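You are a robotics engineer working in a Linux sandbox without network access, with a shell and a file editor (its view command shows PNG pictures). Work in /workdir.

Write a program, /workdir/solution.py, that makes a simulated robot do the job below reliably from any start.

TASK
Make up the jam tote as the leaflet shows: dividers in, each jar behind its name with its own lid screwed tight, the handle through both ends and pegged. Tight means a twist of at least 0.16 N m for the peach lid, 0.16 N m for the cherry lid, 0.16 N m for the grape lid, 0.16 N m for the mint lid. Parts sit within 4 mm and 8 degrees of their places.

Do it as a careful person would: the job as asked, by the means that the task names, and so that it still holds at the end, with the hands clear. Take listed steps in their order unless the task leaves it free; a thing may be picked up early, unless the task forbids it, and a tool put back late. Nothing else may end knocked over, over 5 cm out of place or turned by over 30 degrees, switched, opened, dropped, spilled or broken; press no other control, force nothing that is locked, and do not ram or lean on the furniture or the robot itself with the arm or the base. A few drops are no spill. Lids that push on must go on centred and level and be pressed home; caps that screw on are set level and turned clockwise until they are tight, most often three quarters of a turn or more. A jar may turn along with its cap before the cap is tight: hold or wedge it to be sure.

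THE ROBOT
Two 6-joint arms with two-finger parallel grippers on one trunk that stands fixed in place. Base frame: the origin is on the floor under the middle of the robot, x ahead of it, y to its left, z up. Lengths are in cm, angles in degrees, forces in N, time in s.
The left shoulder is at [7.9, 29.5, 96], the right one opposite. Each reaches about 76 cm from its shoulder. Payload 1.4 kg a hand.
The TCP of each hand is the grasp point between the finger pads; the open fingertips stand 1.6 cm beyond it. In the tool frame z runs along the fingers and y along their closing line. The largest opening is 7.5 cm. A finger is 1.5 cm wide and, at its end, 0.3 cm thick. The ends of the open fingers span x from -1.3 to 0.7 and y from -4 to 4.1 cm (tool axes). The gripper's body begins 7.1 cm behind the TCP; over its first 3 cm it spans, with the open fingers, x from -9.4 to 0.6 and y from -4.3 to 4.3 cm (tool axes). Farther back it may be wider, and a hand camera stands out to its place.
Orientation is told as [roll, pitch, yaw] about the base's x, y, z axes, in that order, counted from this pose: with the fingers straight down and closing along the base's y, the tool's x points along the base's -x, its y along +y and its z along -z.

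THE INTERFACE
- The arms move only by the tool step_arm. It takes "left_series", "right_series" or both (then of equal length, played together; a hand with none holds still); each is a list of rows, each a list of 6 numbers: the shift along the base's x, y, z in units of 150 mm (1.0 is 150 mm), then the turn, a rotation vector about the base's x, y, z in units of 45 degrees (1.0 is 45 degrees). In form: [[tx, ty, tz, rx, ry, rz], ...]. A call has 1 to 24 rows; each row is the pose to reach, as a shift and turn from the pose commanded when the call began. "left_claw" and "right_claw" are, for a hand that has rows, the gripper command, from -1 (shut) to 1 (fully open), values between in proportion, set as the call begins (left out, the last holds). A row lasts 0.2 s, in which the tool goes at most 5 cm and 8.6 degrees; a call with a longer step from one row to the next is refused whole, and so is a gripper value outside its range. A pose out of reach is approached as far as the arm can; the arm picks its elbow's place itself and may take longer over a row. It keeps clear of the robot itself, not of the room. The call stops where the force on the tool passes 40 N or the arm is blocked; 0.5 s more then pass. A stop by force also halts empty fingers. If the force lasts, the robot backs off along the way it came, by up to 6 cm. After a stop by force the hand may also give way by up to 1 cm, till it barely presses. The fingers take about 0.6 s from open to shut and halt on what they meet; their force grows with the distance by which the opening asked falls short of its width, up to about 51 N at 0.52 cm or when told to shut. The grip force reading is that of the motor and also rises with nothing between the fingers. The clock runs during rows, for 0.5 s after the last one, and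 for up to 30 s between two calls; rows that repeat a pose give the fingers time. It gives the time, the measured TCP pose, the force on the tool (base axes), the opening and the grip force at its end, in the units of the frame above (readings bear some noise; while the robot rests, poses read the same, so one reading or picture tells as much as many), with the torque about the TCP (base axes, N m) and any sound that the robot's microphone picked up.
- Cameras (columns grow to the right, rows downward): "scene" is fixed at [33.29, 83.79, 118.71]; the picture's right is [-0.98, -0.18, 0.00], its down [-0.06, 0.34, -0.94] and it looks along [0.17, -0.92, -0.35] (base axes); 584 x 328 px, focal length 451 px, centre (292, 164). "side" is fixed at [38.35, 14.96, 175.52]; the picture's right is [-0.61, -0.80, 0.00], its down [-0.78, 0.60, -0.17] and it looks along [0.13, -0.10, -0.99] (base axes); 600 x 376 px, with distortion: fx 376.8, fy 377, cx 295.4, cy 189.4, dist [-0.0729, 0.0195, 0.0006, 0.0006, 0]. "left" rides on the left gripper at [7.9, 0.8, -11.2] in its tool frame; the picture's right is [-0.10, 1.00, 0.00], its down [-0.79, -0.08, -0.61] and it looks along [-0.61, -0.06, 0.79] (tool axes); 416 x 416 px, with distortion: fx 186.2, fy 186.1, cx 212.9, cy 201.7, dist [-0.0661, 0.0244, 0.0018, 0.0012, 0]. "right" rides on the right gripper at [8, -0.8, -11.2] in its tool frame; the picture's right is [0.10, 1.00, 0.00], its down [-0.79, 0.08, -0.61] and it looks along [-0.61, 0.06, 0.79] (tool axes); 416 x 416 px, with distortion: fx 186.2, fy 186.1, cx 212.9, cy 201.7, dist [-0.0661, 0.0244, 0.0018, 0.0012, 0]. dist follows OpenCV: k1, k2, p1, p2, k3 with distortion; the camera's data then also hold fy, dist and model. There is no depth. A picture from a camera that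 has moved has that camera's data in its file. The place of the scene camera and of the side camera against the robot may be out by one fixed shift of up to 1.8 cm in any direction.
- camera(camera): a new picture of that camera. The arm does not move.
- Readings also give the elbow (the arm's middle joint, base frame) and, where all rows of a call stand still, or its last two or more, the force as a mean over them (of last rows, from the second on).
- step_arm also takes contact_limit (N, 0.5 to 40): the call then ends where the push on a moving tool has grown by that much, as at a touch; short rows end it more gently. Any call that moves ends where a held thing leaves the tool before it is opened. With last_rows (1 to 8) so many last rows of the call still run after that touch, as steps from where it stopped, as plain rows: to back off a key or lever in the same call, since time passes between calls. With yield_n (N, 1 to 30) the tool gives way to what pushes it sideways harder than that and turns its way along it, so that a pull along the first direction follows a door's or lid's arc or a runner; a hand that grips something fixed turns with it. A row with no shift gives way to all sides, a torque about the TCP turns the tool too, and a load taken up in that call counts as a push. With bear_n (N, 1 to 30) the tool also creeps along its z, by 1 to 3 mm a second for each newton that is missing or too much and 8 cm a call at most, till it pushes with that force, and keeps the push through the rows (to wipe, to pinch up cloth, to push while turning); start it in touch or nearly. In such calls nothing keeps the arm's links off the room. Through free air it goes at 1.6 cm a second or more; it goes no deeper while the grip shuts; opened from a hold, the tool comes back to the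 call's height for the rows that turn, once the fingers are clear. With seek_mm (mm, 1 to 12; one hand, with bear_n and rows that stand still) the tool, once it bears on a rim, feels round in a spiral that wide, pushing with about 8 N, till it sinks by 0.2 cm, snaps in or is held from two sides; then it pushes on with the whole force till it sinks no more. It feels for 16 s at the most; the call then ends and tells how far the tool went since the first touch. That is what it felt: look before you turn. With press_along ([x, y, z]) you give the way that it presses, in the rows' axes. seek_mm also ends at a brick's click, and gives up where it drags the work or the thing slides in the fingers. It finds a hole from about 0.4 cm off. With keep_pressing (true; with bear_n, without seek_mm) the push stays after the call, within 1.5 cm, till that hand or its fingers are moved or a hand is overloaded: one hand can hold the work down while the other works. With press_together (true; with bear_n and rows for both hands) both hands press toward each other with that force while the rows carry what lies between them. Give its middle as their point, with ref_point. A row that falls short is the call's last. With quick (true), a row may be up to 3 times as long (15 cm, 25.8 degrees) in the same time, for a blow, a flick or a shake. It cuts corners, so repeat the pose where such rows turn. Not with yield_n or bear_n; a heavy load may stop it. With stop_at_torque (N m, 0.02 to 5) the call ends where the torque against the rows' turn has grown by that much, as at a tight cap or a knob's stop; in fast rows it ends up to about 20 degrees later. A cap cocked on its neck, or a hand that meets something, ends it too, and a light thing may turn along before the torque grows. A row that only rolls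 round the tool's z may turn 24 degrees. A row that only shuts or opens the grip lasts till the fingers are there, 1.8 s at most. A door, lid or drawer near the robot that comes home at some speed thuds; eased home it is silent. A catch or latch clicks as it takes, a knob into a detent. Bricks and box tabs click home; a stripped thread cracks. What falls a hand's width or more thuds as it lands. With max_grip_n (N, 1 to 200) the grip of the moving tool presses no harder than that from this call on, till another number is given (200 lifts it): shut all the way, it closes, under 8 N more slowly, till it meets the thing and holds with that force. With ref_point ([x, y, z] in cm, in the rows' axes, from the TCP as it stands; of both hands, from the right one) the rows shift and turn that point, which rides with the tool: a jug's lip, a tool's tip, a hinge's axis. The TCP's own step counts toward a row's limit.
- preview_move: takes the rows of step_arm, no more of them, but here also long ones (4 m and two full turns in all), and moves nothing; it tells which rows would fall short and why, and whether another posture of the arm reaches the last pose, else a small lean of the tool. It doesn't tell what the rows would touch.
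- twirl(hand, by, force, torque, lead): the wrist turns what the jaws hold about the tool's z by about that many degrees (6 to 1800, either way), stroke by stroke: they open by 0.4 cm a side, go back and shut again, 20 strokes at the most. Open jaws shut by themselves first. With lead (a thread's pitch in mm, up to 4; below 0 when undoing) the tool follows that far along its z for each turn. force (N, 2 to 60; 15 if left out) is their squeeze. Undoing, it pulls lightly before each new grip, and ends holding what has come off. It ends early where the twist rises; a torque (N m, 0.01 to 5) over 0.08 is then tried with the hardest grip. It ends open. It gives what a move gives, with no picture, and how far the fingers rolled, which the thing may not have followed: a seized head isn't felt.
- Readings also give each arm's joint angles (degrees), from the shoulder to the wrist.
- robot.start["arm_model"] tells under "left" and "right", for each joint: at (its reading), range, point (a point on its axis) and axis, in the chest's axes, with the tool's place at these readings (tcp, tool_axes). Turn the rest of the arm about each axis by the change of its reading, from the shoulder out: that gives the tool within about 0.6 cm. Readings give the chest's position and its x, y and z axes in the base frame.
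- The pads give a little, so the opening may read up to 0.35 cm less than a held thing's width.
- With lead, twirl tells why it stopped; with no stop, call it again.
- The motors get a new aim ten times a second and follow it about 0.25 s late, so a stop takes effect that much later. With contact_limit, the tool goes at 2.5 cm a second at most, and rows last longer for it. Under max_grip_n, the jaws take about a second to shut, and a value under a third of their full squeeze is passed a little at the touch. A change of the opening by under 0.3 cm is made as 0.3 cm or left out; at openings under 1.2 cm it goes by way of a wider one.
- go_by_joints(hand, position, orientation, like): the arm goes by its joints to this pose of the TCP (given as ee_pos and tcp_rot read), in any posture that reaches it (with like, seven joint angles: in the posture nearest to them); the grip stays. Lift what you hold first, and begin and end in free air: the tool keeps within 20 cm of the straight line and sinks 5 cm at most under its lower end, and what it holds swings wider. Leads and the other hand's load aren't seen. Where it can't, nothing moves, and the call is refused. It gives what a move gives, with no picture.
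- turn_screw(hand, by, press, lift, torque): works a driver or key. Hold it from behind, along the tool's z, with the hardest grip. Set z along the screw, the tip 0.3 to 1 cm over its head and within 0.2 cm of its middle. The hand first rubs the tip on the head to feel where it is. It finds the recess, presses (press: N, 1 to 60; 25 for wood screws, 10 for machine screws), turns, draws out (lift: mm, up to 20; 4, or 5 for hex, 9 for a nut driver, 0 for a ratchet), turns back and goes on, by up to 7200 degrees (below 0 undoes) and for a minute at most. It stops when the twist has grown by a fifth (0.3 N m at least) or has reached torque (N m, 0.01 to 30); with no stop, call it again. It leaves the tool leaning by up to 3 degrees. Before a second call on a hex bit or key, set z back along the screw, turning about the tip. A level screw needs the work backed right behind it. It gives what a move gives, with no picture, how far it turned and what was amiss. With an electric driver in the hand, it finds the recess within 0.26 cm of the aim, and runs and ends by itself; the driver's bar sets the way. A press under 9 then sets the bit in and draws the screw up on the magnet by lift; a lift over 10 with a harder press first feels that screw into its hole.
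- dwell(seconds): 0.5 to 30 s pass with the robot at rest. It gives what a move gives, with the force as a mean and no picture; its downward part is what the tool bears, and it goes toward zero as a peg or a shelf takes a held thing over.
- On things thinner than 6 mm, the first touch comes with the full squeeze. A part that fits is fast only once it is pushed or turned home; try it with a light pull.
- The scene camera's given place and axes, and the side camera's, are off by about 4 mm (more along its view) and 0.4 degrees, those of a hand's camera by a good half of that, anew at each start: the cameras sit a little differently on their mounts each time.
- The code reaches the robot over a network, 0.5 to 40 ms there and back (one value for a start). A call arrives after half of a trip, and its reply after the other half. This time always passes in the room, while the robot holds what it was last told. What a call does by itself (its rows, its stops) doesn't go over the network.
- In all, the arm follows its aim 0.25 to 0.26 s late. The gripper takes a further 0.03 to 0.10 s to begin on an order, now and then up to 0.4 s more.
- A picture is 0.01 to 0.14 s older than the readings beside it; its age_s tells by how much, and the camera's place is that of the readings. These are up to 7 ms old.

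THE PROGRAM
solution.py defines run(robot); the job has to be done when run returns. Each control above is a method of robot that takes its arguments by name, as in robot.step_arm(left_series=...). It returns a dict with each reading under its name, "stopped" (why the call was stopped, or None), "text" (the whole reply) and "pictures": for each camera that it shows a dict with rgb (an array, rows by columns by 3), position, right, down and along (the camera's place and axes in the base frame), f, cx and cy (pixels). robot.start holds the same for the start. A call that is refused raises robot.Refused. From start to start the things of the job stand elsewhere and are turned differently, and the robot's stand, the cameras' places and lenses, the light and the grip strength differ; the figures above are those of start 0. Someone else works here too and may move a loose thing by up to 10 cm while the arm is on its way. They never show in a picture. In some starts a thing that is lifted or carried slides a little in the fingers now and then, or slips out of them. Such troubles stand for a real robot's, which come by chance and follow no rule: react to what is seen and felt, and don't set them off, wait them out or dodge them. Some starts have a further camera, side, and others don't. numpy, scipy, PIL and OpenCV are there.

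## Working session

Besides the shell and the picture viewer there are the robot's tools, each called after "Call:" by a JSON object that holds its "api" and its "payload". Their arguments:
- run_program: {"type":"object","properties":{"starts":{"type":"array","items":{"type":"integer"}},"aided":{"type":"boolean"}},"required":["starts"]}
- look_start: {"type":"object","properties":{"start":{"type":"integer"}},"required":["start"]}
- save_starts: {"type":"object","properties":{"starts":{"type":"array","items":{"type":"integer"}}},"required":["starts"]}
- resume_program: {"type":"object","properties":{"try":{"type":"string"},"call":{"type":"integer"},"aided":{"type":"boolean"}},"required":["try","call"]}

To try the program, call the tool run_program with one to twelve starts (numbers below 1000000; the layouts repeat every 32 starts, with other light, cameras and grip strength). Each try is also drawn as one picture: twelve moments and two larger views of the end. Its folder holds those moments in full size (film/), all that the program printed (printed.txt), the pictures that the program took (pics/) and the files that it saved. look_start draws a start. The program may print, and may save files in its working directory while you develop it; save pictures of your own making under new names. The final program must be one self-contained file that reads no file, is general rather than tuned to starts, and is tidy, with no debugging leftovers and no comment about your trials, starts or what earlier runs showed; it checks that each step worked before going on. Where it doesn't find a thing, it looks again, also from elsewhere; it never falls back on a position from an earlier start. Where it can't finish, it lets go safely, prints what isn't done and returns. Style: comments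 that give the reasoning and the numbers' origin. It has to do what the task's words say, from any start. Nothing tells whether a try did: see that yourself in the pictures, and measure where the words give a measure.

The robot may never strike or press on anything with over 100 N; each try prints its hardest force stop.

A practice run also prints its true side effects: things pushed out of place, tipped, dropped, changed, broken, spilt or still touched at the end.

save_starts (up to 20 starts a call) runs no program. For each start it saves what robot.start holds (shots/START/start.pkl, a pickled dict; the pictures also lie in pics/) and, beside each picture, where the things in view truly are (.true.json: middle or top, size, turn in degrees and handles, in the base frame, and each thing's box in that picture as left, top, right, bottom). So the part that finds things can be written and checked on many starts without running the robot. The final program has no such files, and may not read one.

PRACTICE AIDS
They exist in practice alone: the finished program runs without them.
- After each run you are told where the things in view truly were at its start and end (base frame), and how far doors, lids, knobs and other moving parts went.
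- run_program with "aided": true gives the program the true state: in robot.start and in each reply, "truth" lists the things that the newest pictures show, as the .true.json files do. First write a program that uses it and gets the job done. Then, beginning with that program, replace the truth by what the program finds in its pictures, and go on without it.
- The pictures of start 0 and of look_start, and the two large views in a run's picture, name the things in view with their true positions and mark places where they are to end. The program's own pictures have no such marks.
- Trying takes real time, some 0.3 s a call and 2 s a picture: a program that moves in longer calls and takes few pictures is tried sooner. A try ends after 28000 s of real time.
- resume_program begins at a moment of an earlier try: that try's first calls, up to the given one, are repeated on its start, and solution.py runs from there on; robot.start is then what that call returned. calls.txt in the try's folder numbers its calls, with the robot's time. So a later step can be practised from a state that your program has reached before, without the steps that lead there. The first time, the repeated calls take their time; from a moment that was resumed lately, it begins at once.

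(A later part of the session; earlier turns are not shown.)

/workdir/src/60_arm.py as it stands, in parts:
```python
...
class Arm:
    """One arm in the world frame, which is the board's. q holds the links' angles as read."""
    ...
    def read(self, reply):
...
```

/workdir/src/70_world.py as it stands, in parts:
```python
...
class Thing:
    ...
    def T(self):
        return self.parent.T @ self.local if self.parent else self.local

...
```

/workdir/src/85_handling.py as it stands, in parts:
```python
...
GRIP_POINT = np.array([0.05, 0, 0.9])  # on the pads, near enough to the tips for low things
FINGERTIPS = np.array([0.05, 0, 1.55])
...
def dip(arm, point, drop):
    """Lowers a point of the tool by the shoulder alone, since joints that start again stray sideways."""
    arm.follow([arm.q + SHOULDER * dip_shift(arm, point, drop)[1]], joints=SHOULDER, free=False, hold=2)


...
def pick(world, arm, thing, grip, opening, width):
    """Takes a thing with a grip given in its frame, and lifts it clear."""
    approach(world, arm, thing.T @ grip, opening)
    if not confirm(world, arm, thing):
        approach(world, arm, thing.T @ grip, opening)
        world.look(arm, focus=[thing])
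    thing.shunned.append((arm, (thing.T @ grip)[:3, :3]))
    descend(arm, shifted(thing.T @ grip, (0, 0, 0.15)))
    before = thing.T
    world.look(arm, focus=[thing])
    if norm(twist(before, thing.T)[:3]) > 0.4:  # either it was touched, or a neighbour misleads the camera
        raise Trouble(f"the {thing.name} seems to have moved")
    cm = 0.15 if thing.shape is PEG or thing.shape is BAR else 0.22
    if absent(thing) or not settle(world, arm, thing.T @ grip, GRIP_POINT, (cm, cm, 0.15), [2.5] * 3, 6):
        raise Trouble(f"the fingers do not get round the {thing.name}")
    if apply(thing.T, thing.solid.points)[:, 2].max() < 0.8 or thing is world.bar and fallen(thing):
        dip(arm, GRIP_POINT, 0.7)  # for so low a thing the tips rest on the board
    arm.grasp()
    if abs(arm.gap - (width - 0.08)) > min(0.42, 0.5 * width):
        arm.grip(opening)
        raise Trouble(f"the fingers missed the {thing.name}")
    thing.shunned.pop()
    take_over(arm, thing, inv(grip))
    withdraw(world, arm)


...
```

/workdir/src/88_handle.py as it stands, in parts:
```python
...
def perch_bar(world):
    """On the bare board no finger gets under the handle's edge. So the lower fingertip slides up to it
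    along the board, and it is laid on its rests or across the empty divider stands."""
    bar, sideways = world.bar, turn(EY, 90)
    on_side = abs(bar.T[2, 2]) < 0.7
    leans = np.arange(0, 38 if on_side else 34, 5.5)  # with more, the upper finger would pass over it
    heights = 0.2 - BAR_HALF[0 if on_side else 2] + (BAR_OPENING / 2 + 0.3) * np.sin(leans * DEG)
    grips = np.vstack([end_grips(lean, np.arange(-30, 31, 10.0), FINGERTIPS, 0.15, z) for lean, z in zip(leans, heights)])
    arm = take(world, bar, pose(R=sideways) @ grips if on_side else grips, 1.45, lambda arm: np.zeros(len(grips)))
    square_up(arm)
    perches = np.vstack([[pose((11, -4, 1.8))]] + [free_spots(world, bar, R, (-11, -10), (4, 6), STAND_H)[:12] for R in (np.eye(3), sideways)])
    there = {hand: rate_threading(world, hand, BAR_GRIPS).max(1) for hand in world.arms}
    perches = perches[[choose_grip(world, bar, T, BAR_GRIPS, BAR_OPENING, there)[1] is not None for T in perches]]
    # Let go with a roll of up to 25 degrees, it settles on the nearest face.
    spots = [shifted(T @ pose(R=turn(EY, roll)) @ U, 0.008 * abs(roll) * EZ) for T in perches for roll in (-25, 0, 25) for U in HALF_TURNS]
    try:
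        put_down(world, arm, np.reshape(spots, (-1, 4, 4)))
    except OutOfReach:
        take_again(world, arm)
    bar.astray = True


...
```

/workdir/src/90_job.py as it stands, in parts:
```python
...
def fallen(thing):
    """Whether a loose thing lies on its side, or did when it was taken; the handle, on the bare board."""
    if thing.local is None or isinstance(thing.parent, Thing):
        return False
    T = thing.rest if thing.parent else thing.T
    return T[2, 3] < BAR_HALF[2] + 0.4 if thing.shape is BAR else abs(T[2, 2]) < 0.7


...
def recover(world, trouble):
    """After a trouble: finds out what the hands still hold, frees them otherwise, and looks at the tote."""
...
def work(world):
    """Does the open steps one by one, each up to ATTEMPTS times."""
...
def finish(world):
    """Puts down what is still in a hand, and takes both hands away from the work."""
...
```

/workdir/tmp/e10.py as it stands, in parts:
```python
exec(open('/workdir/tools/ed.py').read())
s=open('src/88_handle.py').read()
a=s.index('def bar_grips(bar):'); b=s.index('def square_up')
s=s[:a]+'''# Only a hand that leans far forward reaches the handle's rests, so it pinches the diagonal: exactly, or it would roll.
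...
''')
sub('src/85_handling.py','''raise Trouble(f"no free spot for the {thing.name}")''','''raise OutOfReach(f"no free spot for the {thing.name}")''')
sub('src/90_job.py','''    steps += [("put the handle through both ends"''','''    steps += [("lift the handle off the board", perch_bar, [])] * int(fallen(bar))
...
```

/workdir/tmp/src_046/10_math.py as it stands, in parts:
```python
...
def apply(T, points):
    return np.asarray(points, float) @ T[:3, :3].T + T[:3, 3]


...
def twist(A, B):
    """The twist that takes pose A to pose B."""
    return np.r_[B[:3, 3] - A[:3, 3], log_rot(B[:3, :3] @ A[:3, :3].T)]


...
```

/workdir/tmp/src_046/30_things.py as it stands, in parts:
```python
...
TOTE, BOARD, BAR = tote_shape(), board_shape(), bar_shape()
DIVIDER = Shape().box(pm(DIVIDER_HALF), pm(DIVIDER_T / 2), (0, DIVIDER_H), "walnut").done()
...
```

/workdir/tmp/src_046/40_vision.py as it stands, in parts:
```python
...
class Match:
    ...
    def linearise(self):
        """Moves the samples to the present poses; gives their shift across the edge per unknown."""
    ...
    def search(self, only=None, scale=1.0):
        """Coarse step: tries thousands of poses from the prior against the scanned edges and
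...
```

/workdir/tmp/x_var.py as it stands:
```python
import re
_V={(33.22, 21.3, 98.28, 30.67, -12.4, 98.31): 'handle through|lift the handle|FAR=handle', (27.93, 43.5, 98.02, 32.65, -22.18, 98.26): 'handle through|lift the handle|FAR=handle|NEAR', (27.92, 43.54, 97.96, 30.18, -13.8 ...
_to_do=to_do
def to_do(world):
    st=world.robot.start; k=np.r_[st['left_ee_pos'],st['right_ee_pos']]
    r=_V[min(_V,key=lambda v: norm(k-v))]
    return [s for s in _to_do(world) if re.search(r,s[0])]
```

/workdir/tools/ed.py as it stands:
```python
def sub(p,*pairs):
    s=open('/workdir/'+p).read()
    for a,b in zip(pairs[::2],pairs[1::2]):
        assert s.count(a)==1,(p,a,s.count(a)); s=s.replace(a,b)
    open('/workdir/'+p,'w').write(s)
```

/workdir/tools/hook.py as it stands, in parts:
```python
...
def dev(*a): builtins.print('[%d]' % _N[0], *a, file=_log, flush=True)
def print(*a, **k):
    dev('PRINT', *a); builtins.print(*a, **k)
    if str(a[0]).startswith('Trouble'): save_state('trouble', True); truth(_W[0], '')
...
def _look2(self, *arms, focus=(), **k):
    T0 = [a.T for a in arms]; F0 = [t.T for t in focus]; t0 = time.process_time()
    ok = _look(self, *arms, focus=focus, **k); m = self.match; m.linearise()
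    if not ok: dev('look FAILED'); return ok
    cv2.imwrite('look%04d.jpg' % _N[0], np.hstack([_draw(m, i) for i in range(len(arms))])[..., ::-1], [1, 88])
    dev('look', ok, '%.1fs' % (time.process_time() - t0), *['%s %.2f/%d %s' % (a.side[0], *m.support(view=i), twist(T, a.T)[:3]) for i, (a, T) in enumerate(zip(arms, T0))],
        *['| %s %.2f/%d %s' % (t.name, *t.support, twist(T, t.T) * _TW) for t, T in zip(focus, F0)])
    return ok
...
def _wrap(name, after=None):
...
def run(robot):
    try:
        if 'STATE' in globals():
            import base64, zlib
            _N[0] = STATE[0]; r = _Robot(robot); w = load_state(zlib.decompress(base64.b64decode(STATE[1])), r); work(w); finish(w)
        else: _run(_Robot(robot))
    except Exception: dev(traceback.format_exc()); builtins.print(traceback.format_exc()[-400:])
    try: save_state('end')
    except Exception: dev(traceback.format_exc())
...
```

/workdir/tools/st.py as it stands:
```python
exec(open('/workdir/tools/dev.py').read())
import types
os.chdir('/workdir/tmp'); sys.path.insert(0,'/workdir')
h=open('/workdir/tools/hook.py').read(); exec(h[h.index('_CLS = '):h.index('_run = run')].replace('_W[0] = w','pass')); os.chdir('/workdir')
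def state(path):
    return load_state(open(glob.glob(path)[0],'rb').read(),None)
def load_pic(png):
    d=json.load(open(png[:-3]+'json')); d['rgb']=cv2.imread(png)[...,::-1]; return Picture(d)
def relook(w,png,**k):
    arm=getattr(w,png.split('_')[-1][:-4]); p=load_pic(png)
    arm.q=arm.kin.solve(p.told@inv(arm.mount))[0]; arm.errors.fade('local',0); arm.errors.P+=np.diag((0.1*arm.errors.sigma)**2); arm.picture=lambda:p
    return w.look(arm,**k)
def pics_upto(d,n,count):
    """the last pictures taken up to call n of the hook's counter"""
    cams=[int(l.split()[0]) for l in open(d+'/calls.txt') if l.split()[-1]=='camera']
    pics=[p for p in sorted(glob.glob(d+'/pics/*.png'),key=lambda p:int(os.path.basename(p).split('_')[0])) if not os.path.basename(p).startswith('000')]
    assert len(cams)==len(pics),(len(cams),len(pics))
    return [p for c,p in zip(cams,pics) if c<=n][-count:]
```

```bash
cd /workdir && cat src/87_lids.py; grep -v "TEXT" runs/047_start13/dev.txt | cut -c1-200 | sed -n '/SCEN/,$p' | sed -n 14,70p
```

```text
# ---------------------------------------------------------------- lids
# No hand can reach the tote with its fingers upright, and the posts and neighbours leave little
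# room, so a lid is turned in strokes, the slanted hand swinging round it. Fingers cannot get at a jar
# in its cell; pressing it on the tote's floor holds it, with about 0.012 N m for each newton. The
# torque reading is too rough to tell 0.16 N m, so the press sets the twist: a lid is home after 240
# degrees, and then gains 0.011 N m a degree until the jar turns along, at 0.25 to 0.3 N m.

LID_OPENING = 5.3
CATCH_TURN, CATCH_PRESS = 45, 8  # degrees and N: lightly while the thread catches
RUN_TURN, RUN_PRESS = 300, 14  # 240 of thread, and a quarter more for the jar's creeping along
TIGHT_TURN, TIGHT_PRESS = 65, 26  # 30 from home to the thread's end, and as much for the play of the strokes
MOST_STROKES = 50
COURSES = np.arange(-180, 180, 2.5)


def lid_grips(courses, tilts):
    """Grips 2 mm short of the lid's middle, which keeps the fingertips off the tote's ends."""
    grips = grips_at((0, 0, 1.05), courses, tilts)
    grips[..., :3, 3] -= 0.2 * unit(grips[..., :3, 2] * (1, 1, 0))
    return grips


def cell(flavour):
    """A jar's place in the tote; at the ends 0.5 mm off the middle, so that its lid clears the post."""
    return pose((0, np.clip(CELL_Y[flavour], -7.9, 7.9), FLOOR_Z))


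def arcs(world, arm, flavour):
    """For each tilt, the best range of courses over which a hand can turn a lid: (merit, from, to)."""
    found, skip = [], [world.lids[flavour], world.jars[flavour]]
    at = pose(apply(world.tote.T @ cell(flavour), LID_SEAT * EZ))
    for row in rate(world, arm, at @ lid_grips(COURSES, TILTS), LID_OPENING, skip, 0.4):
        best = -np.inf, 0, 0
        for a, b in np.flatnonzero(np.diff(np.r_[0, row > -np.inf, 0])).reshape(-1, 2):
            for low, high in itertools.combinations(range(a, b), 2):
                if 3 <= high - low <= 28:
                    best = max(best, (np.log(high - low) + 0.4 * row[low:high + 1].min(), COURSES[high], COURSES[low]))
        found.append(best)
    return np.array(found)


def check_lid(world, flavour):
    """Looks with both cameras whether a lid sits level and centred on its jar, and gives its height."""
    lid, jar = world.lids[flavour], world.jars[flavour]
    for _ in range(2):
        jar.disturb()
        lid.disturb()
        if world.look(*world.arms, focus=[jar, lid]) and seen(lid, 0.3):
            break
        if world.tote.astray:
            raise Trouble("the tote was moved")
        if lid.turned > 2 * CATCH_TURN:  # it is on its thread, and the fingers feel it at each stroke
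            return lid.local[2, 3]
    else:
        lid.lose()
        raise Trouble(f"the {lid.name} does not show on its jar")
    if lid.local[2, 3] > LID_REST + 0.2 or angle(lid.T[:3, 2], EZ) > 5:
        lid.put(lid.T, None, [0.1] * 3, [2] * 3)
        raise Trouble(f"the {lid.name} sits askew")
    return lid.local[2, 3]


def set_lid(world, flavour):
    """Sets a lid on its jar."""
    lid, jar = world.lids[flavour], world.jars[flavour]
    arm = place(world, lid, lid_grips(ROUND, TILTS), 2 * LID_R, jar, pose((0, 0, LID_REST)), ROUND,
                JAR_H - LID_REST, (0.08, 0.08, 0.15), (1.2, 1.2, 6))
    lid.turned, lid.tight = 0, False
    withdraw(world, arm)
    lid.put(jar.T @ pose((0, 0, check_lid(world, flavour))), jar, (0.02, 0.02, 0.05), [0.3] * 3)


class Turner:
    """A hand at work on the lid of a jar in the tote, over the arc that suits best."""

    def __init__(self, world, flavour, hard):
        self.world, self.flavour = world, flavour
        self.lid, self.jar = world.lids[flavour], world.jars[flavour]
        options = np.array([arcs(world, arm, flavour) for arm in world.arms])
        # Turning clockwise, the left arm's friction adds to the press, and it is soon stopped as blocked.
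        options[0, :, 0] -= 9 if hard else 0.2
        which, row = np.unravel_index(options[..., 0].argmax(), options.shape[:2])
        merit, self.start, self.end = options[which, row]
        if merit == -np.inf:
            raise Trouble(f"no room to turn the {self.lid.name}")
        self.arm, self.tilt, self.strokes = world.arms[which], TILTS[row], 0
        self.centre = inv(lid_grips([0], [self.tilt])[0, 0])[:3, 3]  # the lid's, in the tool frame

    def offset(self):
        """From the middle of the cell to the lid, seen from above."""
        return np.clip((self.lid.T - self.world.tote.T @ cell(self.flavour))[:3, 3], -0.4, 0.4) * (1, 1, 0)

    def tool(self, course, aim=None):
        """The tool's pose on a course, for a lid at `aim` from the middle of the cell. Left out, it
        follows the lid along the fingers only, so that shutting centres the jar across them."""
        ahead, offset = turn(EZ, course)[:, 0], self.offset()
        aim = ahead * (ahead @ offset) if aim is None else aim
        return pose(self.lid.T[:3, 3] - offset + aim) @ lid_grips([course], [self.tilt])[0, 0]

    def straddle(self):
        """Brings the open fingers round the lid, and the other hand's camera to watch."""
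        world, arm = self.world, self.arm
        withdraw(world, arm.other)
        approach(world, arm, self.tool(self.start), LID_OPENING)
        if not confirm(world, arm, world.tote):
            approach(world, arm, self.tool(self.start), LID_OPENING)
        watch(world, arm, [*map(self.tool, np.linspace(self.start, self.end, 4)), arm.T], outline(self.lid.shape, self.lid.T))
        check_lid(world, self.flavour)
        descend(arm, self.tool(self.start))
        check_lid(world, self.flavour)
        dev('turner', self.flavour, arm.side, self.tilt, self.start, self.end, rel(world, self.flavour))

    def pinch(self):
        if not settle(self.world, self.arm, self.tool(self.start), GRIP_POINT, (0.25, 0.25, 0.2), (3, 3, 5), 5, [self.jar]):
            raise Trouble(f"the fingers do not get round the {self.lid.name}")
        self.arm.grasp()
        if abs(self.arm.gap - 2 * LID_R) > 0.45:
            if self.arm.gap < 2 * LID_R:  # they hold the jar's bare neck, or nothing
                self.lid.lose()
            raise Trouble(f"the fingers missed the {self.lid.name}")

    def go_back(self):
        """Lets go, takes the open fingers back round the lid, and looks."""
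        arm, tote, height = self.arm, self.world.tote, np.interp(self.lid.turned, (0, RUN_TURN), (LID_REST, LID_SEAT))
        arm.grip(LID_OPENING)
        self.jar.put(tote.T @ cell(self.flavour), tote, (0.15, 0.15, 0.01), [0.2] * 3)
        self.lid.put(self.jar.T @ pose(height * EZ), self.jar, (0.02, 0.02, 0.05), [0.3] * 3)
        tote.disturb(0.3)
        arm.follow(arm.line(self.tool(self.start), 1.3, self.centre), hold=2)
        check_lid(self.world, self.flavour)

    def stroke(self, end, shares, presses, aim=0):
        """Turns the gripped lid clockwise toward a course, row by row by these shares of the way and
        bearing down with these forces. Gives the degrees made."""
        arm, before = self.arm, self.arm.T @ pose(self.centre)
        way = twist(before, self.tool(end, aim) @ pose(self.centre))
        q = arm.solve(np.array([twisted(before, u * way) @ pose(-self.centre) for u in shares]))[0]
        down = -np.outer(presses, EZ)
        arm.follow(q, push=np.c_[down, np.cross(arm.pose(q)[:, :3, :3] @ self.centre, down) / 100], quick=True)
        self.strokes += 1
        if self.strokes > MOST_STROKES:
            raise Trouble(f"the {self.lid.name} does not turn")
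        return -twist(before, arm.T)[5] / DEG

    def run_down(self, press, aim=0):
        """An even stroke over the whole arc."""
        n = max(6, int((self.start - self.end) / 6) - 1)
        return self.stroke(self.end, np.r_[np.arange(1, n + 1) / n, 1, 1], press * np.r_[0.4, 0.8, np.ones(n - 2), 0.5, 0], aim)

    def tighten(self):
        """A brisk stroke, since an arm that bears down hard for a second is stopped as blocked."""
        return self.stroke(max(self.end, self.start - 26), (0.02, 0.04, 0.1, 0.65, 1, 1, 1),
                           TIGHT_PRESS * np.array([0, 0.5, 1, 1, 1, 0.5, 0]))

    def centre_jar(self):
        """The strokes shove a jar into a corner of its cell. Turned with no press, it ends where the hand does."""
        aim = np.zeros(3)
        for _ in range(3):
            self.pinch()
            self.run_down(0, aim)
            self.go_back()
            dev('centred', aim[:2], self.offset()[:2], self.lid.support, rel(self.world, self.flavour))
            if norm(self.offset()) < 0.18:
                break
            aim -= 0.7 * self.offset()


def screw_lid(world, flavour):
    """Runs a lid down its thread and tightens it, and looks from close by whether it is down."""
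    lid, turner = world.lids[flavour], None
    if lid.turned < RUN_TURN:
        turner = Turner(world, flavour, hard=False)
        turner.straddle()
    while lid.turned < RUN_TURN:
        turner.pinch()
        lid.turned = min(lid.turned + turner.run_down(CATCH_PRESS if lid.turned < CATCH_TURN else RUN_PRESS), RUN_TURN)
        turner.go_back()
        dev('stroke total %.0f + 0 z %.2f' % (lid.turned, lid.local[2, 3]), turner.offset()[:2], lid.support, rel(world, flavour))
    stronger = Turner(world, flavour, hard=True)
    if turner is None or turner.arm is not stronger.arm:
        turner = stronger
        turner.straddle()
    while lid.turned < RUN_TURN + TIGHT_TURN:
        turner.pinch()
        lid.turned += turner.tighten()
        turner.go_back()
        dev('stroke total 300 + %.0f z %.2f' % (lid.turned - RUN_TURN, lid.local[2, 3]), turner.offset()[:2], lid.support, rel(world, flavour))
    turner.centre_jar()
    withdraw(world, turner.arm)
    lid.disturb(4)
    inspect(world, turner.arm, outline(lid.shape, lid.T), [world.tote, turner.jar, lid])
    dev('down', lid.local[2, 3], turner.offset()[:2], lid.support, rel(world, flavour))
    lid.tight = lid.local[2, 3] < (LID_REST + LID_SEAT) / 2
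    if not lid.tight:
        lid.turned = RUN_TURN / 2
        raise Trouble(f"the {lid.name} is not down its thread")
[71] look True 0.2s l 0.78/649 [-0.02  0.04 -0.03] | peach lid 0.73/65 [-0.    0.01  0.01  0.02  0.02  0.  ]
[75] settle calls 4 0.0s (True, array([ 0.05,  0.03,  0.01,  0.22, -0.07,  0.1 ]))
[78] pick calls 15 0.9s left peach lid gap 4.43
[80] travel calls 2 0.7s left at [-0.65  5.82 10.14] course 50 tilt 45 q [-30. -36.  45.  69. -42. -76.] err [0.2  0.08 0.07]
[81] look True 0.4s l 0.81/1504 [0.04 0.05 0.02] | tote 0.80/877 [-0.04  0.03  0.01  0.02  0.04 -0.3 ] | peach jar 0.68/55 [ 0.01  0.03  0.01  0.04  0.01 -0.3 ] | peach lid 0.82/61 [ 0.11  0.08  0.17 
[84] look True 0.7s l 0.81/1534 [-0.05  0.   -0.15] r 0.59/496 [ 0.11 -0.07  0.17] | tote 0.73/1137 [-0.   -0.01  0.01  0.02 -0.   -0.02] | peach jar 0.66/61 [ 0.   -0.02  0.01  0.02 -0.02 -0.02] | pe
[88] settle calls 4 0.1s (True, array([-0.01,  0.03, -0.05, -0.02,  0.63,  0.01]))
[89] dipped [-0.06 -0.03  0.37  0.38 -0.05 -0.24] 0.6000000000000005
[91] felt [-0.13  0.09  0.03 -0.26  0.45 -0.05] 0.6000000000000005
[91] set_in calls 10 0.8s 
[92] press_home calls 1 0.0s (np.True_, array([ 0.17, -0.07, -0.07, -0.35,  0.  , -0.  ]))
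[96] look True 0.5s l 0.83/1456 [-0.01 -0.03 -0.02] r 0.60/512 [-0.   -0.02 -0.  ] | peach jar 0.00/0 [ 0.01  0.02  0.   -0.07  0.1   0.13] | peach lid 0.77/82 [ 0.08  0.04  0.06 -1.34  0.58  0.12]
[96] STATE set-the-peach-lid-on
[99] travel calls 2 0.1s left at [-22.2  27.2  26.2] course -10 tilt 15 q [  8. -93.  85.  82.   6.  17.] err [0.02 0.09 0.01]
[100] travel calls 1 0.0s right at [-0.87  5.71 15.78] course 70 tilt 55 q [ 34. -32.  34.  39. -31. -22.] err [-0.04  0.09 -0.01]
[101] look True 0.2s r 0.81/669 [-0.11  0.04  0.05] | tote 0.85/186 [ 0.04 -0.02  0.    0.02  0.02  0.19]
[102] travel calls 1 0.0s left at [-13.1   13.85  13.04] course 29 tilt 45 q [-21. -86. 119.  17. -23. -48.] err [ 0.1  -0.06  0.13]
[104] look True 0.5s l 0.82/1316 [ 0.1  -0.04  0.17] r 0.81/666 [-0.02  0.03  0.  ] | peach jar 0.00/0 [-0.01 -0.04  0.   -0.14 -0.18 -0.25] | peach lid 0.74/108 [-0.02 -0.03  0.01 -0.21 -0.2  -0.25]
[110] look True 0.7s l 0.78/1306 [ 0.01 -0.01  0.  ] r 0.68/1084 [-0.01 -0.06 -0.03] | peach jar 0.00/0 [-0.02 -0.04  0.01  0.07  0.07  0.14] | peach lid 0.70/44 [-0.02 -0.05  0.02  0.11  0.1   0.14]
[110] turner peach right 55 70.0 55.0 REL -6.0 -14.0 [56.1, 13.9, 78.0] 80.6 0 [([56.0, 6.0, 81.1], -90.0)]
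[112] settle calls 2 0.0s (True, array([ 0.15,  0.04,  0.07,  0.12, -0.28,  0.02]))
[119] look True 0.6s l 0.79/1292 [-0.02  0.01 -0.02] r 0.66/989 [-0.02 -0.04  0.  ] | peach jar 0.00/0 [-0.19 -0.02  0.    0.02 -0.03 -0.09] | peach lid 0.83/35 [-0.19 -0.03 -0.    0.03 -0.03 -0.09]
[119] stroke total 15 + 0 z 4.58 [-0.2  -0.02] (0.8295739810142836, 35) REL -13.0 -21.0 [55.7, 13.9, 78.0] 80.6 0 [([56.0, 6.0, 81.1], -90.0)]
[119] settle calls 0 0.0s (True, array([ 0.03, -0.03,  0.14, -0.03, -0.11,  0.25]))
[126] look True 0.6s l 0.78/1296 [ 0.01 -0.01  0.01] r 0.67/1072 [ 0.   -0.02  0.02] | peach jar 0.00/0 [-0.13 -0.13  0.    0.01 -0.01  0.12] | peach lid 0.64/34 [-0.13 -0.14  0.02 -0.02 -0.04  0.12]
[126] stroke total 30 + 0 z 4.59 [-0.12 -0.14] (0.6400027824975314, 34) REL -24.0 -25.0 [55.8, 13.7, 78.0] 80.6 0 [([56.0, 6.0, 81.1], -90.0)]
[128] settle calls 2 0.0s (True, array([ 0.01,  0.09,  0.16,  0.24, -0.19,  0.52]))
[135] look True 0.6s l 0.77/1283 [ 0.01  0.02 -0.  ] r 0.68/1047 [-0.   -0.03 -0.01] | peach jar 0.00/0 [-0.1  -0.22  0.    0.03  0.02 -0.08] | peach lid 0.79/32 [-0.1  -0.22  0.03  0.01  0.02 -0.08]
[135] stroke total 45 + 0 z 4.58 [-0.1 -0.2] (0.7898695346634325, 32) REL -33.0 -31.0 [55.8, 13.7, 78.0] 80.6 0 [([56.0, 6.0, 81.1], -90.0)]
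[135] settle calls 0 0.0s (True, array([-0.08, -0.19, -0.01,  0.18,  0.14,  0.07]))
[142] look True 0.6s l 0.76/1288 [ 0.01 -0.01  0.  ] r 0.68/1032 [-0.02 -0.01  0.01] | peach jar 0.00/0 [-0.08 -0.02 -0.   -0.    0.02  0.03] | peach lid 0.48/30 [-0.08 -0.02 -0.02  0.01  0.01  0.03]
[142] stroke total 60 + 0 z 4.52 [-0.08 -0.03] (0.4756050823194808, 30) REL -41.0 -38.0 [55.8, 13.5, 78.0] 80.6 0 [([56.0, 6.0, 81.1], -90.0)]
[142] settle calls 0 0.0s (True, array([-0.02, -0.05,  0.01,  0.02,  0.12,  0.17]))
[149] look True 0.6s l 0.77/1283 [-0.  0.  0.] r 0.67/1007 [ 0.   -0.01 -0.02] | peach jar 0.00/0 [-0.1   0.04  0.    0.01 -0.02  0.01] | peach lid 0.53/32 [-0.1   0.04 -0.01  0.02 -0.    0.01]
[149] stroke total 76 + 0 z 4.51 [-0.1   0.04] (0.5262183752770164, 32) REL -52.0 -42.0 [55.7, 13.3, 78.0] 80.6 0 [([56.0, 6.0, 81.1], -90.0)]
[149] settle calls 0 0.0s (True, array([ 0.05,  0.05,  0.06,  0.12,  0.08, -0.1 ]))
[156] look True 0.6s l 0.77/1306 [-0.01  0.   -0.  ] r 0.68/1028 [-0.01 -0.02 -0.02] | peach jar 0.00/0 [-0.05 -0.06 -0.    0.    0.01  0.01] | peach lid 0.56/50 [-0.05 -0.06 -0.03  0.01 -0.01  0.01]
[156] stroke total 91 + 0 z 4.48 [-0.05 -0.04] (0.5554966299266215, 50) REL -59.0 -50.0 [55.7, 13.0, 78.0] 80.6 0 [([56.0, 6.0, 81.1], -90.0)]
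[156] settle calls 0 0.0s (True, array([-0.01,  0.01, -0.03,  0.09,  0.04,  0.01]))
[163] look True 0.6s l 0.77/1293 [ 0.    0.01 -0.  ] r 0.69/1029 [-0.01 -0.01 -0.01] | peach jar 0.00/0 [-0.04 -0.06 -0.    0.02  0.    0.06] | peach lid 0.58/35 [-0.04 -0.06 -0.04  0.05 -0.01  0.06]
[163] stroke total 107 + 0 z 4.45 [ 0.   -0.06] (0.5821823395548567, 35) REL -72.0 -53.0 [55.6, 12.9, 78.0] 80.5 0 [([55.9, 6.0, 81.1], -90.0)]
[163] settle calls 0 0.0s (True, array([ 0.03, -0.13, -0.03, -0.03, -0.19,  0.15]))
[170] look True 0.6s l 0.76/1297 [ 0.    0.   -0.01] r 0.68/1003 [ 0.01 -0.01  0.01] | peach jar 0.00/0 [ 0.15 -0.12 -0.    0.06  0.01  0.29] | peach lid 0.50/44 [ 0.16 -0.13 -0.07  0.12  0.    0.29]
[170] stroke total 123 + 0 z 4.41 [ 0.25 -0.13] (0.5043094811419991, 44) REL -81.0 -59.0 [55.6, 12.6, 78.0] 80.5 0 [([55.9, 6.0, 81.1], -89.0)]
[170] settle calls 0 0.0s (True, array([-0.1 ,  0.05, -0.06, -0.  ,  0.27, -0.13]))
[177] look True 0.6s l 0.76/1299 [ 0.01 -0.02  0.02] r 0.67/1044 [ 0.01 -0.02 -0.01] | peach jar 0.00/0 [-0.06 -0.02 -0.    0.03  0.02  0.12] | peach lid 0.55/52 [-0.06 -0.03 -0.07  0.11  0.03  0.12]
[177] stroke total 140 + 0 z 4.40 [-0.01 -0.05] (0.5543213703617054, 52) REL -93.0 -58.0 [55.6, 12.7, 78.0] 80.5 0 [([55.8, 6.0, 81.1], -89.0)]
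[177] settle calls 0 0.0s (True, array([ 0.07, -0.11, -0.14,  0.05, -0.11, -0.02]))
[184] look True 0.6s l 0.75/1296 [ 0.01 -0.    0.  ] r 0.70/996 [ 0.02 -0.01  0.  ] | peach jar 0.00/0 [-0.13 -0.07 -0.    0.03  0.02  0.24] | peach lid 0.56/42 [-0.13 -0.07 -0.06  0.09  0.03  0.24]
[184] stroke total 156 + 0 z 4.39 [-0.04 -0.07] (0.5575328986646687, 42) REL -108.0 -59.0 [55.4, 12.7, 78.0] 80.5 0 [([55.8, 6.0, 81.1], -89.0)]
[184] settle calls 0 0.0s (True, array([-0.14, -0.12, -0.04,  0.11,  0.17,  0.16]))
[191] look True 0.6s l 0.75/1309 [0. 0. 0.] r 0.67/1039 [0.01 0.   0.04] | peach jar 0.00/0 [-0.02 -0.19 -0.    0.08  0.02  0.1 ] | peach lid 0.49/59 [-0.02 -0.2  -0.09  0.22  0.05  0.1 ]
[191] stroke total 171 + 0 z 4.35 [ 0.02 -0.2 ] (0.4872133164411643, 59) REL -113.0 -70.0 [55.4, 12.3, 78.0] 80.5 0 [([55.8, 6.0, 81.1], -89.0)]
[193] settle calls 2 0.0s (True, array([-0.02,  0.14,  0.01,  0.2 ,  0.14,  0.47]))
[200] look True 0.6s l 0.76/1278 [0.01 0.01 0.01] r 0.69/992 [ 0.01 -0.02 -0.  ] | peach jar 0.00/0 [-0.11 -0.09 -0.    0.08 -0.    0.39] | peach lid 0.48/43 [-0.11 -0.1  -0.1   0.22 -0.    0.39]
[200] stroke total 187 + 0 z 4.32 [ 0.03 -0.11] (0.47740514990769406, 43) REL -122.0 -75.0 [55.3, 12.2, 78.0] 80.5 0 [([55.7, 6.1, 81.1], -89.0)]
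[200] settle calls 0 0.0s (True, array([-0.19, -0.07, -0.07, -0.1 , -0.19, -0.05]))
```

```bash
cd /workdir && python3 - <<'EOF'
exec(open('/workdir/tools/ed.py').read())
sub('src/85_handling.py','''    if apply(thing.T, thing.solid.points)[:, 2].max() < 0.8 or thing is world.bar and fallen(thing):
        dip(arm, GRIP_POINT, 0.7)  # for so low a thing the tips rest on the board
''','''    if fallen(thing) and thing.shape in (DIVIDER, BAR):  # for so low a thing the fingertips bear on the board
        dip(arm, GRIP_POINT, 1.6 if thing.shape is BAR else 0.6)
''')
sub('src/88_handle.py','1.45, lambda arm: np.zeros(len(grips)))','1.45,\n               lambda arm: np.repeat(-0.08 * leans, len(grips) // len(leans)))')
EOF
grep TRUTH runs/047_start6/dev.txt | tail -1 | cut -c1-200; sed -n '/SCEN/,$p' runs/047_start6/dev.txt | grep -v TEXT | cut -c1-170 | head -14; ls runs/047_start0/state* runs/047_start1/state*; python3 tools/mont.py tmp/m.jpg 0.6 2 - runs/047_start0/look004[0-3].jpg runs/047_start1/look004[0-3].jpg runs/047_start6/look003[0-5].jpg; cat tools/build.py
```

```text
[24] TRUTH divider [45.5, 3.5, 76.4] yaw -90.0 tilt 0; divider [45.5, -1.5, 76.4] yaw -90.0 tilt 0; peach jam jar [62.2, 18.3, 77.4] yaw -177.0 tilt 0; cherry jam jar [45.0, 18.5, 77.4] yaw -90.0 tilt
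[23] SCEN drop at [-13.76  10.79   6.56] 45.68738074578449
[24] PRINT Trouble (put the left divider in): (practice) dropped the divider
[24] STATE trouble
[24] TRUTH divider [45.5, 3.5, 76.4] yaw -90.0 tilt 0; divider [45.5, -1.5, 76.4] yaw -90.0 tilt 0; peach jam jar [62.2, 18.3, 77.4] yaw -177.0 tilt 0; cherry jam jar [45
[27] travel calls 1 0.0s left at [-3.65  2.45 10.6 ] course -1 tilt 43 q [-40. -44.  62.  36. -25. -35.] err [0.15 0.05 0.37]
[28] look True 0.3s l 0.84/1726 [-0.12 -0.04 -0.09] | tote 0.86/1044 [ 0.04  0.    0.03  0.03 -0.21  0.09]
[28] recover calls 4 0.6s 
[29] travel calls 1 0.0s left at [-14.93   9.2    9.47] course 7 tilt 41 q [-46. -59.  86.  44. -37. -46.] err [-0.02 -0.02  0.01]
[30] look True 0.2s l 0.85/1298 [0.02 0.02 0.05]
[32] travel calls 1 0.0s left at [-22.2  35.2  26.2] course -10 tilt 15 q [  3. -93.  85.  82.   4.   9.] err [-0.12  0.02 -0.05]
[33] travel calls 1 0.0s right at [-11.03   2.49   6.62] course -0 tilt 50 q [ 44. -55.  96.   9.  31.  33.] err [0.11 0.05 0.16]
[34] look True 0.3s r 0.82/1477 [ 0.5  -0.18 -0.09] | divider 0.71/43 [-0.09 -0.01 -0.    0.01 -0.02  0.02]
[37] look True 0.3s r 0.79/1180 [ 0.01 -0.01 -0.04] | divider 0.86/33 [ 0.   -0.    0.    0.02  0.01 -0.03]
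[37] settle calls 0 0.0s (True, array([ 0.06, -0.11, -0.05, -0.2 , -0.12, -0.17]))
runs/047_start0/state_0026_trouble.pkl
runs/047_start0/state_0047_trouble.pkl
runs/047_start0/state_0065_trouble.pkl
runs/047_start0/state_0071_trouble.pkl
runs/047_start0/state_0073_trouble.pkl
runs/047_start0/state_0075_trouble.pkl
runs/047_start0/state_0076_trouble.pkl
runs/047_start0/state_0077_end.pkl
runs/047_start1/state_0027_trouble.pkl
runs/047_start1/state_0047_trouble.pkl
runs/047_start1/state_0061_trouble.pkl
runs/047_start1/state_0064_trouble.pkl
runs/047_start1/state_0065_trouble.pkl
runs/047_start1/state_0066_trouble.pkl
runs/047_start1/state_0067_trouble.pkl
runs/047_start1/state_0068_end.pkl
# build.py [state.pkl] [extra files...]: concatenates src/*.py (+ dev extras) into solution.py
import sys,glob,base64,zlib,os
text=''.join(open(f).read() for f in sorted(glob.glob('/workdir/src/*.py')))
for f in sys.argv[1:]:
    if f.endswith('.pkl'):
        n=int(os.path.basename(f).split('_')[1]); print('resume',f.split('/')[-2],'call',n)
        text+='\nSTATE = %r\n'%((n,base64.b64encode(zlib.compress(open(f,'rb').read()))),)
    else: text+='\n\n'+open(f).read()
compile(text,'solution.py','exec'); open('/workdir/solution.py','w').write(text)
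```

View /workdir/tmp/m.jpg

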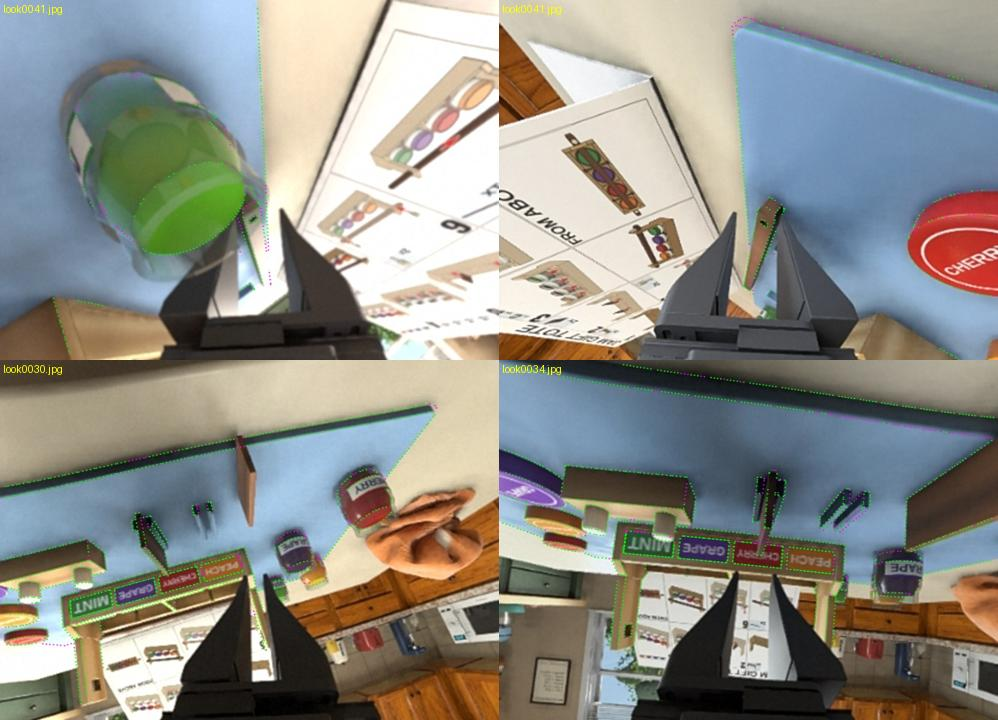

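```bash
cd /workdir && cat tmp/t3.py; cat > tmp/t6.py <<'EOF'
exec(open('/workdir/tools/st.py').read())
w=state('runs/047_start6/state_*end*')
for d in w.dividers: print(d.T.round(2) if d.known else None, d.parent, d.astray, d.missed, d.support)
EOF
OMP_NUM_THREADS=1 python3 tmp/t6.py; sed -n '/SCEN/,$p' runs/047_start6/dev.txt | grep -v TEXT | cut -c1-170 | sed -n 15,40p; grep -n "def " tools/st.py
```

```text
exec(open('/workdir/tools/st.py').read())
import time
for f,pick_,truth in (('045_start0/state_0040*',0,'(-6.2,4.4,0.8) 70'),('045_start15/state_0033*',0,'(-7.9,9.2,.8) 113'),('045_start6/state_0058*',0,'(-6.8,3.7,1.1) 52'),('046_start203/state_0089*',1,'(9.6,32,1.4)'),(sorted(glob.glob('/workdir/runs/044_start128/state_07*trouble*'))[1][14:],2,'(15.4,1,.7) 90')):
    w=state('/workdir/runs/'+f)
    t=[[d for d in w.dividers if d.handled and d.parent is None] or w.dividers,[w.jars['peach']],[w.bar]][pick_][0]; t.handled=True
    t0=time.time(); r=[]
    for g in w.guesses(t,w.views[-3:]):
        m,T=w.fit(t,g[1],w.views[-3:],*g[2:]); r.append((round(m,2),g[4],apply(T,t.shape.middle).round(1),round(angle(T[:3,2],EZ))))
    print(f,truth,len(w.views),'%.1fs'%(time.time()-t0),*sorted(r,key=lambda x:-x[0])[:3],sep='\n   ')
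[[  1.    -0.01   0.   -15.13]
 [  0.01   1.    -0.    10.89]
 [ -0.     0.     1.    -0.02]
 [  0.     0.     0.     1.  ]] None False False (0.0, 0)
[[ 1.   -0.   -0.   -0.1 ]
 [ 0.    1.    0.    5.3 ]
 [ 0.   -0.    1.    0.61]
 [ 0.    0.    0.    1.  ]] <__main__.Thing object at 0x7fdfd74e1160> False False (0.8294383308189797, 46)
[41] pick calls 11 1.0s right divider gap 0.31
[42] travel calls 1 0.1s right at [-0.74  5.27  9.56] course 0 tilt 50 q [ 38. -42.  64.  25.  27.  28.] err [ 0.09  0.06 -0.05]
[43] look True 0.4s r 0.85/1662 [ 0.02 -0.01  0.01] | tote 0.86/1252 [-0.01  0.01  0.    0.   -0.07 -0.13] | divider 0.79/30 [ 0.01 -0.02 -0.02  0.09 -0.37  0.04]
[44] travel calls 1 0.0s left at [-3.19 20.92 12.92] course -2 tilt 26 q [-10. -54.  68.  51.  11. -17.] err [ 0.13 -0.05  0.13]
[47] look True 0.8s r 0.83/1504 [ 0.    0.02 -0.04] l 0.84/1079 [0.05 0.11 0.15] | tote 0.86/1729 [ 0.01  0.02 -0.    0.01  0.04  0.01] | divider 0.72/57 [ 0.02  0.    0.
[49] settle calls 2 0.0s (True, array([ 0.02,  0.02,  0.16, -0.04, -0.05,  0.59]))
[50] dipped [-0.06 -0.04  2.63 -0.51  0.16 -0.22] 3.1999999999999997
[50] set_in calls 6 0.8s 
[51] press_home calls 1 0.0s (np.True_, array([-0.05, -0.01,  0.03, -0.11, -0.01,  0.34]))
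[55] look True 0.8s r 0.85/1662 [-0.03  0.03 -0.06] l 0.82/1172 [0.   0.01 0.01] | tote 0.84/1874 [-0.07 -0.    0.01 -0.03 -0.07  0.25] | divider 0.83/46 [-0.12 -0.02 -0.
[55] verify divider [-0.08 -0.03  0.01] 0.33489394541269707 (0.8294383308189797, 46)
[55] STATE put-the-left-divider-in
[56] travel calls 1 0.0s left at [-22.2  35.2  26.2] course -10 tilt 15 q [  3. -93.  86.  82.   4.   9.] err [ 0.14  0.01 -0.03]
[57] travel calls 1 0.1s right at [-22.2 -28.8  26.2] course 10 tilt 15 q [ -7. -93.  85.  82.  -5. -16.] err [ 0.01  0.01 -0.16]
[57] PRINT The tote is made up.
[57] STATE end
5:def state(path):
7:def load_pic(png):
9:def relook(w,png,**k):
13:def pics_upto(d,n,count):
```

```bash
cd /workdir && python3 tools/build.py runs/047_start1/state_0027_trouble.pkl tools/hook.py tmp/x_var.py && cat tmp/x_var.py | cut -c1-100; sed -i 's/    st=world.robot.start; k=.*/    k=np.zeros(6)/' tmp/x_var.py; python3 - <<'EOF'
open('/workdir/tmp/x_handle.py','w').write('''import re
_to_do=to_do
def to_do(world): return [s for s in _to_do(world) if re.search('handle through|lift the handle',s[0])]
for _n in ('tap', 'fetch_peg', 'stand_up', 'perch_bar'): _wrap(_n)
_grasp=Arm.grasp
def _g2(self):
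    T=self.T; _grasp(self); dev('grasp', self.gap, twist(T,self.T)[:3], apply(self.T,FINGERTIPS))
Arm.grasp=_g2
''')
EOF
python3 tools/build.py runs/047_start1/state_0027_trouble.pkl tools/hook.py tmp/x_handle.py
```

```text
resume 047_start1 call 27
import re
_V={(33.22, 21.3, 98.28, 30.67, -12.4, 98.31): 'handle through|lift the handle|FAR=handle', (27.93, 
_to_do=to_do
def to_do(world):
    st=world.robot.start; k=np.r_[st['left_ee_pos'],st['right_ee_pos']]
    r=_V[min(_V,key=lambda v: norm(k-v))]
    return [s for s in _to_do(world) if re.search(r,s[0])]
resume 047_start1 call 27
```

Call:
{"api": "resume_program", "payload": {"try": "047_start1", "call": 27, "aided": true}}

```text
start 1: the program ran to its end; ended at 59 s after 4 calls; force stops 0; side effects: none; picture: runs/048_start1/film.png
truly, at the start (base frame, cm): divider middle [45.5, 3.5, 76.4], turned -90.0 degrees; divider middle [45.5, -1.5, 76.4], turned -90.0 degrees; peach jam jar middle [61.0, 18.5, 77.4], turned -90.0 degrees; cherry jam jar middle [43.7, 17.3, 77.4], turned -106.0 degrees; grape jam jar middle [53.0, 13.0, 77.4], turned -90.0 degrees; mint jam jar middle [67.5, 12.5, 77.4], turned -90.0 degrees; handle bar middle [67.5, -8.0, 76.6], turned -90.0 degrees; handle peg middle [45.5, -7.8, 76.6], turned -90.0 degrees; handle peg middle [45.5, -12.2, 76.6], turned -90.0 degrees; peach lid middle [53.0, -21.0, 75.4], turned -90.0 degrees; cherry lid middle [61.0, -26.5, 75.4], turned -90.0 degrees; grape lid middle [44.5, -19.0, 75.4], turned -90.0 degrees; mint lid middle [45.5, -26.8, 75.4], turned -90.0 degrees; wooden tote middle [56.0, -4.0, 81.1], turned -90.0 degrees; prep board middle [56.0, -4.0, 75.4], turned -90.0 degrees; orange t-shirt middle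 [61.1, 39.3, 77.2], its own corners (two of the hem, then the upper outer ends) [[61.6, 31.4, 74.1], [60.7, 38.6, 74.1], [70.9, 44.2, 74.1], [53.4, 33.8, 74.1]], the middle of its top edge [63.3, 47.7, 74.5], 21% lying open
truly, at the end (base frame, cm): divider middle [45.5, 3.5, 76.4], turned -90.0 degrees; divider middle [45.5, -1.5, 76.4], turned -90.0 degrees; peach jam jar middle [61.0, 18.5, 77.4], turned -90.0 degrees; cherry jam jar middle [43.7, 17.3, 77.4], turned -106.0 degrees; grape jam jar middle [53.0, 13.0, 77.4], turned -90.0 degrees; mint jam jar middle [67.5, 12.5, 77.4], turned -90.0 degrees; handle bar middle [71.8, -8.3, 75.4], turned -97.0 degrees; handle peg middle [45.5, -7.8, 76.6], turned -90.0 degrees; handle peg middle [45.5, -12.2, 76.6], turned -90.0 degrees; peach lid middle [53.0, -21.0, 75.4], turned -90.0 degrees; cherry lid middle [61.0, -26.5, 75.4], turned -90.0 degrees; grape lid middle [44.5, -19.0, 75.4], turned -90.0 degrees; mint lid middle [45.5, -26.8, 75.4], turned -90.0 degrees; wooden tote middle [56.0, -4.0, 81.1], turned -90.0 degrees; prep board middle [56.0, -4.0, 75.4], turned -90.0 degrees; jam tote leaflet middle [87.9, -4.5, 87.3], turned -84.0 degrees
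ocus=[*dict.fromkeys([tote, host]), thing]):
           ~~~~~~~~~~^^^^^^^^^^^^^^^^^^^^^^^^^^^^^^^^^^^^^^^^^^^^^^^^^^^^^^^^^^^^^^^^^^^^^^^^^^^
  File "solution.py", line 2713, in _look2
    ok = _look(self, *arms, focus=focus, **k); m = self.match; m.linearise()
                                                               ^^^^^^^^^^^
AttributeError: 'NoneType' object has no attribute 'linearise'
```

```bash
cd /workdir && python3 - <<'EOF'
exec(open('/workdir/tools/ed.py').read())
sub('tools/hook.py',"r); work(w); finish(w)","r); STATE[2] and recover(w, None); work(w); finish(w)",
"m = self.match; m.linearise()\n    if not ok: dev('look FAILED'); return ok","\n    if not ok: dev('look FAILED'); return ok\n    m = self.match; m.linearise()")
sub('tools/build.py',"open(f,'rb').read()))),)","open(f,'rb').read())),'trouble' in f),)")
EOF
python3 tools/build.py runs/047_start1/state_0027_trouble.pkl tools/hook.py tmp/x_handle.py
```

```text
resume 047_start1 call 27
```

Call:
{"api": "resume_program", "payload": {"try": "047_start1", "call": 27, "aided": true}}

```text
start 1: the program ran to its end; ended at 212 s after 76 calls; force stops 0; side effects: w tote handle is still touched; picture: runs/049_start1/film.png
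truly, at the start (base frame, cm): divider middle [45.5, 3.5, 76.4], turned -90.0 degrees; divider middle [45.5, -1.5, 76.4], turned -90.0 degrees; peach jam jar middle [61.0, 18.5, 77.4], turned -90.0 degrees; cherry jam jar middle [43.7, 17.3, 77.4], turned -106.0 degrees; grape jam jar middle [53.0, 13.0, 77.4], turned -90.0 degrees; mint jam jar middle [67.5, 12.5, 77.4], turned -90.0 degrees; handle bar middle [67.5, -8.0, 76.6], turned -90.0 degrees; handle peg middle [45.5, -7.8, 76.6], turned -90.0 degrees; handle peg middle [45.5, -12.2, 76.6], turned -90.0 degrees; peach lid middle [53.0, -21.0, 75.4], turned -90.0 degrees; cherry lid middle [61.0, -26.5, 75.4], turned -90.0 degrees; grape lid middle [44.5, -19.0, 75.4], turned -90.0 degrees; mint lid middle [45.5, -26.8, 75.4], turned -90.0 degrees; wooden tote middle [56.0, -4.0, 81.1], turned -90.0 degrees; prep board middle [56.0, -4.0, 75.4], turned -90.0 degrees; orange t-shirt middle [61.1, 39.3, 77.2], its own corners (two of the hem, then the upper outer ends) [[61.6, 31.4, 74.1], [60.7, 38.6, 74.1], [70.9, 44.2, 74.1], [53.4, 33.8, 74.1]], the middle of its top edge [63.3, 47.7, 74.5], 21% lying open
truly, at the end (base frame, cm): divider middle [45.5, 3.5, 76.4], turned -90.0 degrees; divider middle [45.5, -1.5, 76.4], turned -90.0 degrees; peach jam jar middle [61.0, 18.5, 77.4], turned -90.0 degrees; cherry jam jar middle [43.7, 17.3, 77.4], turned -106.0 degrees; grape jam jar middle [53.0, 13.0, 77.4], turned -90.0 degrees; mint jam jar middle [67.5, 12.5, 77.4], turned -90.0 degrees; handle bar middle [68.7, -9.2, 85.1], turned -104.0 degrees; handle peg middle [45.5, -7.8, 76.6], turned -90.0 degrees; handle peg middle [45.5, -12.2, 76.6], turned -90.0 degrees; peach lid middle [53.0, -21.0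, 75.4], turned -90.0 degrees; cherry lid middle [61.0, -26.5, 75.4], turned -90.0 degrees; grape lid middle [44.5, -19.0, 75.4], turned -90.0 degrees; mint lid middle [45.5, -26.8, 75.4], turned -90.0 degrees; wooden tote middle [56.0, -4.0, 81.1], turned -90.0 degrees; prep board middle [56.0, -4.0, 75.4], turned -90.0 degrees; jam tote leaflet middle [87.9, -4.5, 87.3], turned -84.0 degrees
Trouble (lift the handle off the board): the handle seems to have moved
Trouble (put the handle through both ends): the right hand met something
Trouble (put the handle through both ends): no free spot for the handle
Trouble (put the handle through both ends): no free spot for the handle
Trouble (put the handle through both ends): no free spot for the handle
Trouble (put the handle through both ends): no free spot for the handle
Trouble (put the handle through both ends): no free spot for the handle
Trouble (clearing the right hand): no free spot for the handle
Trouble (clearing the right hand): no free spot for the handle
```

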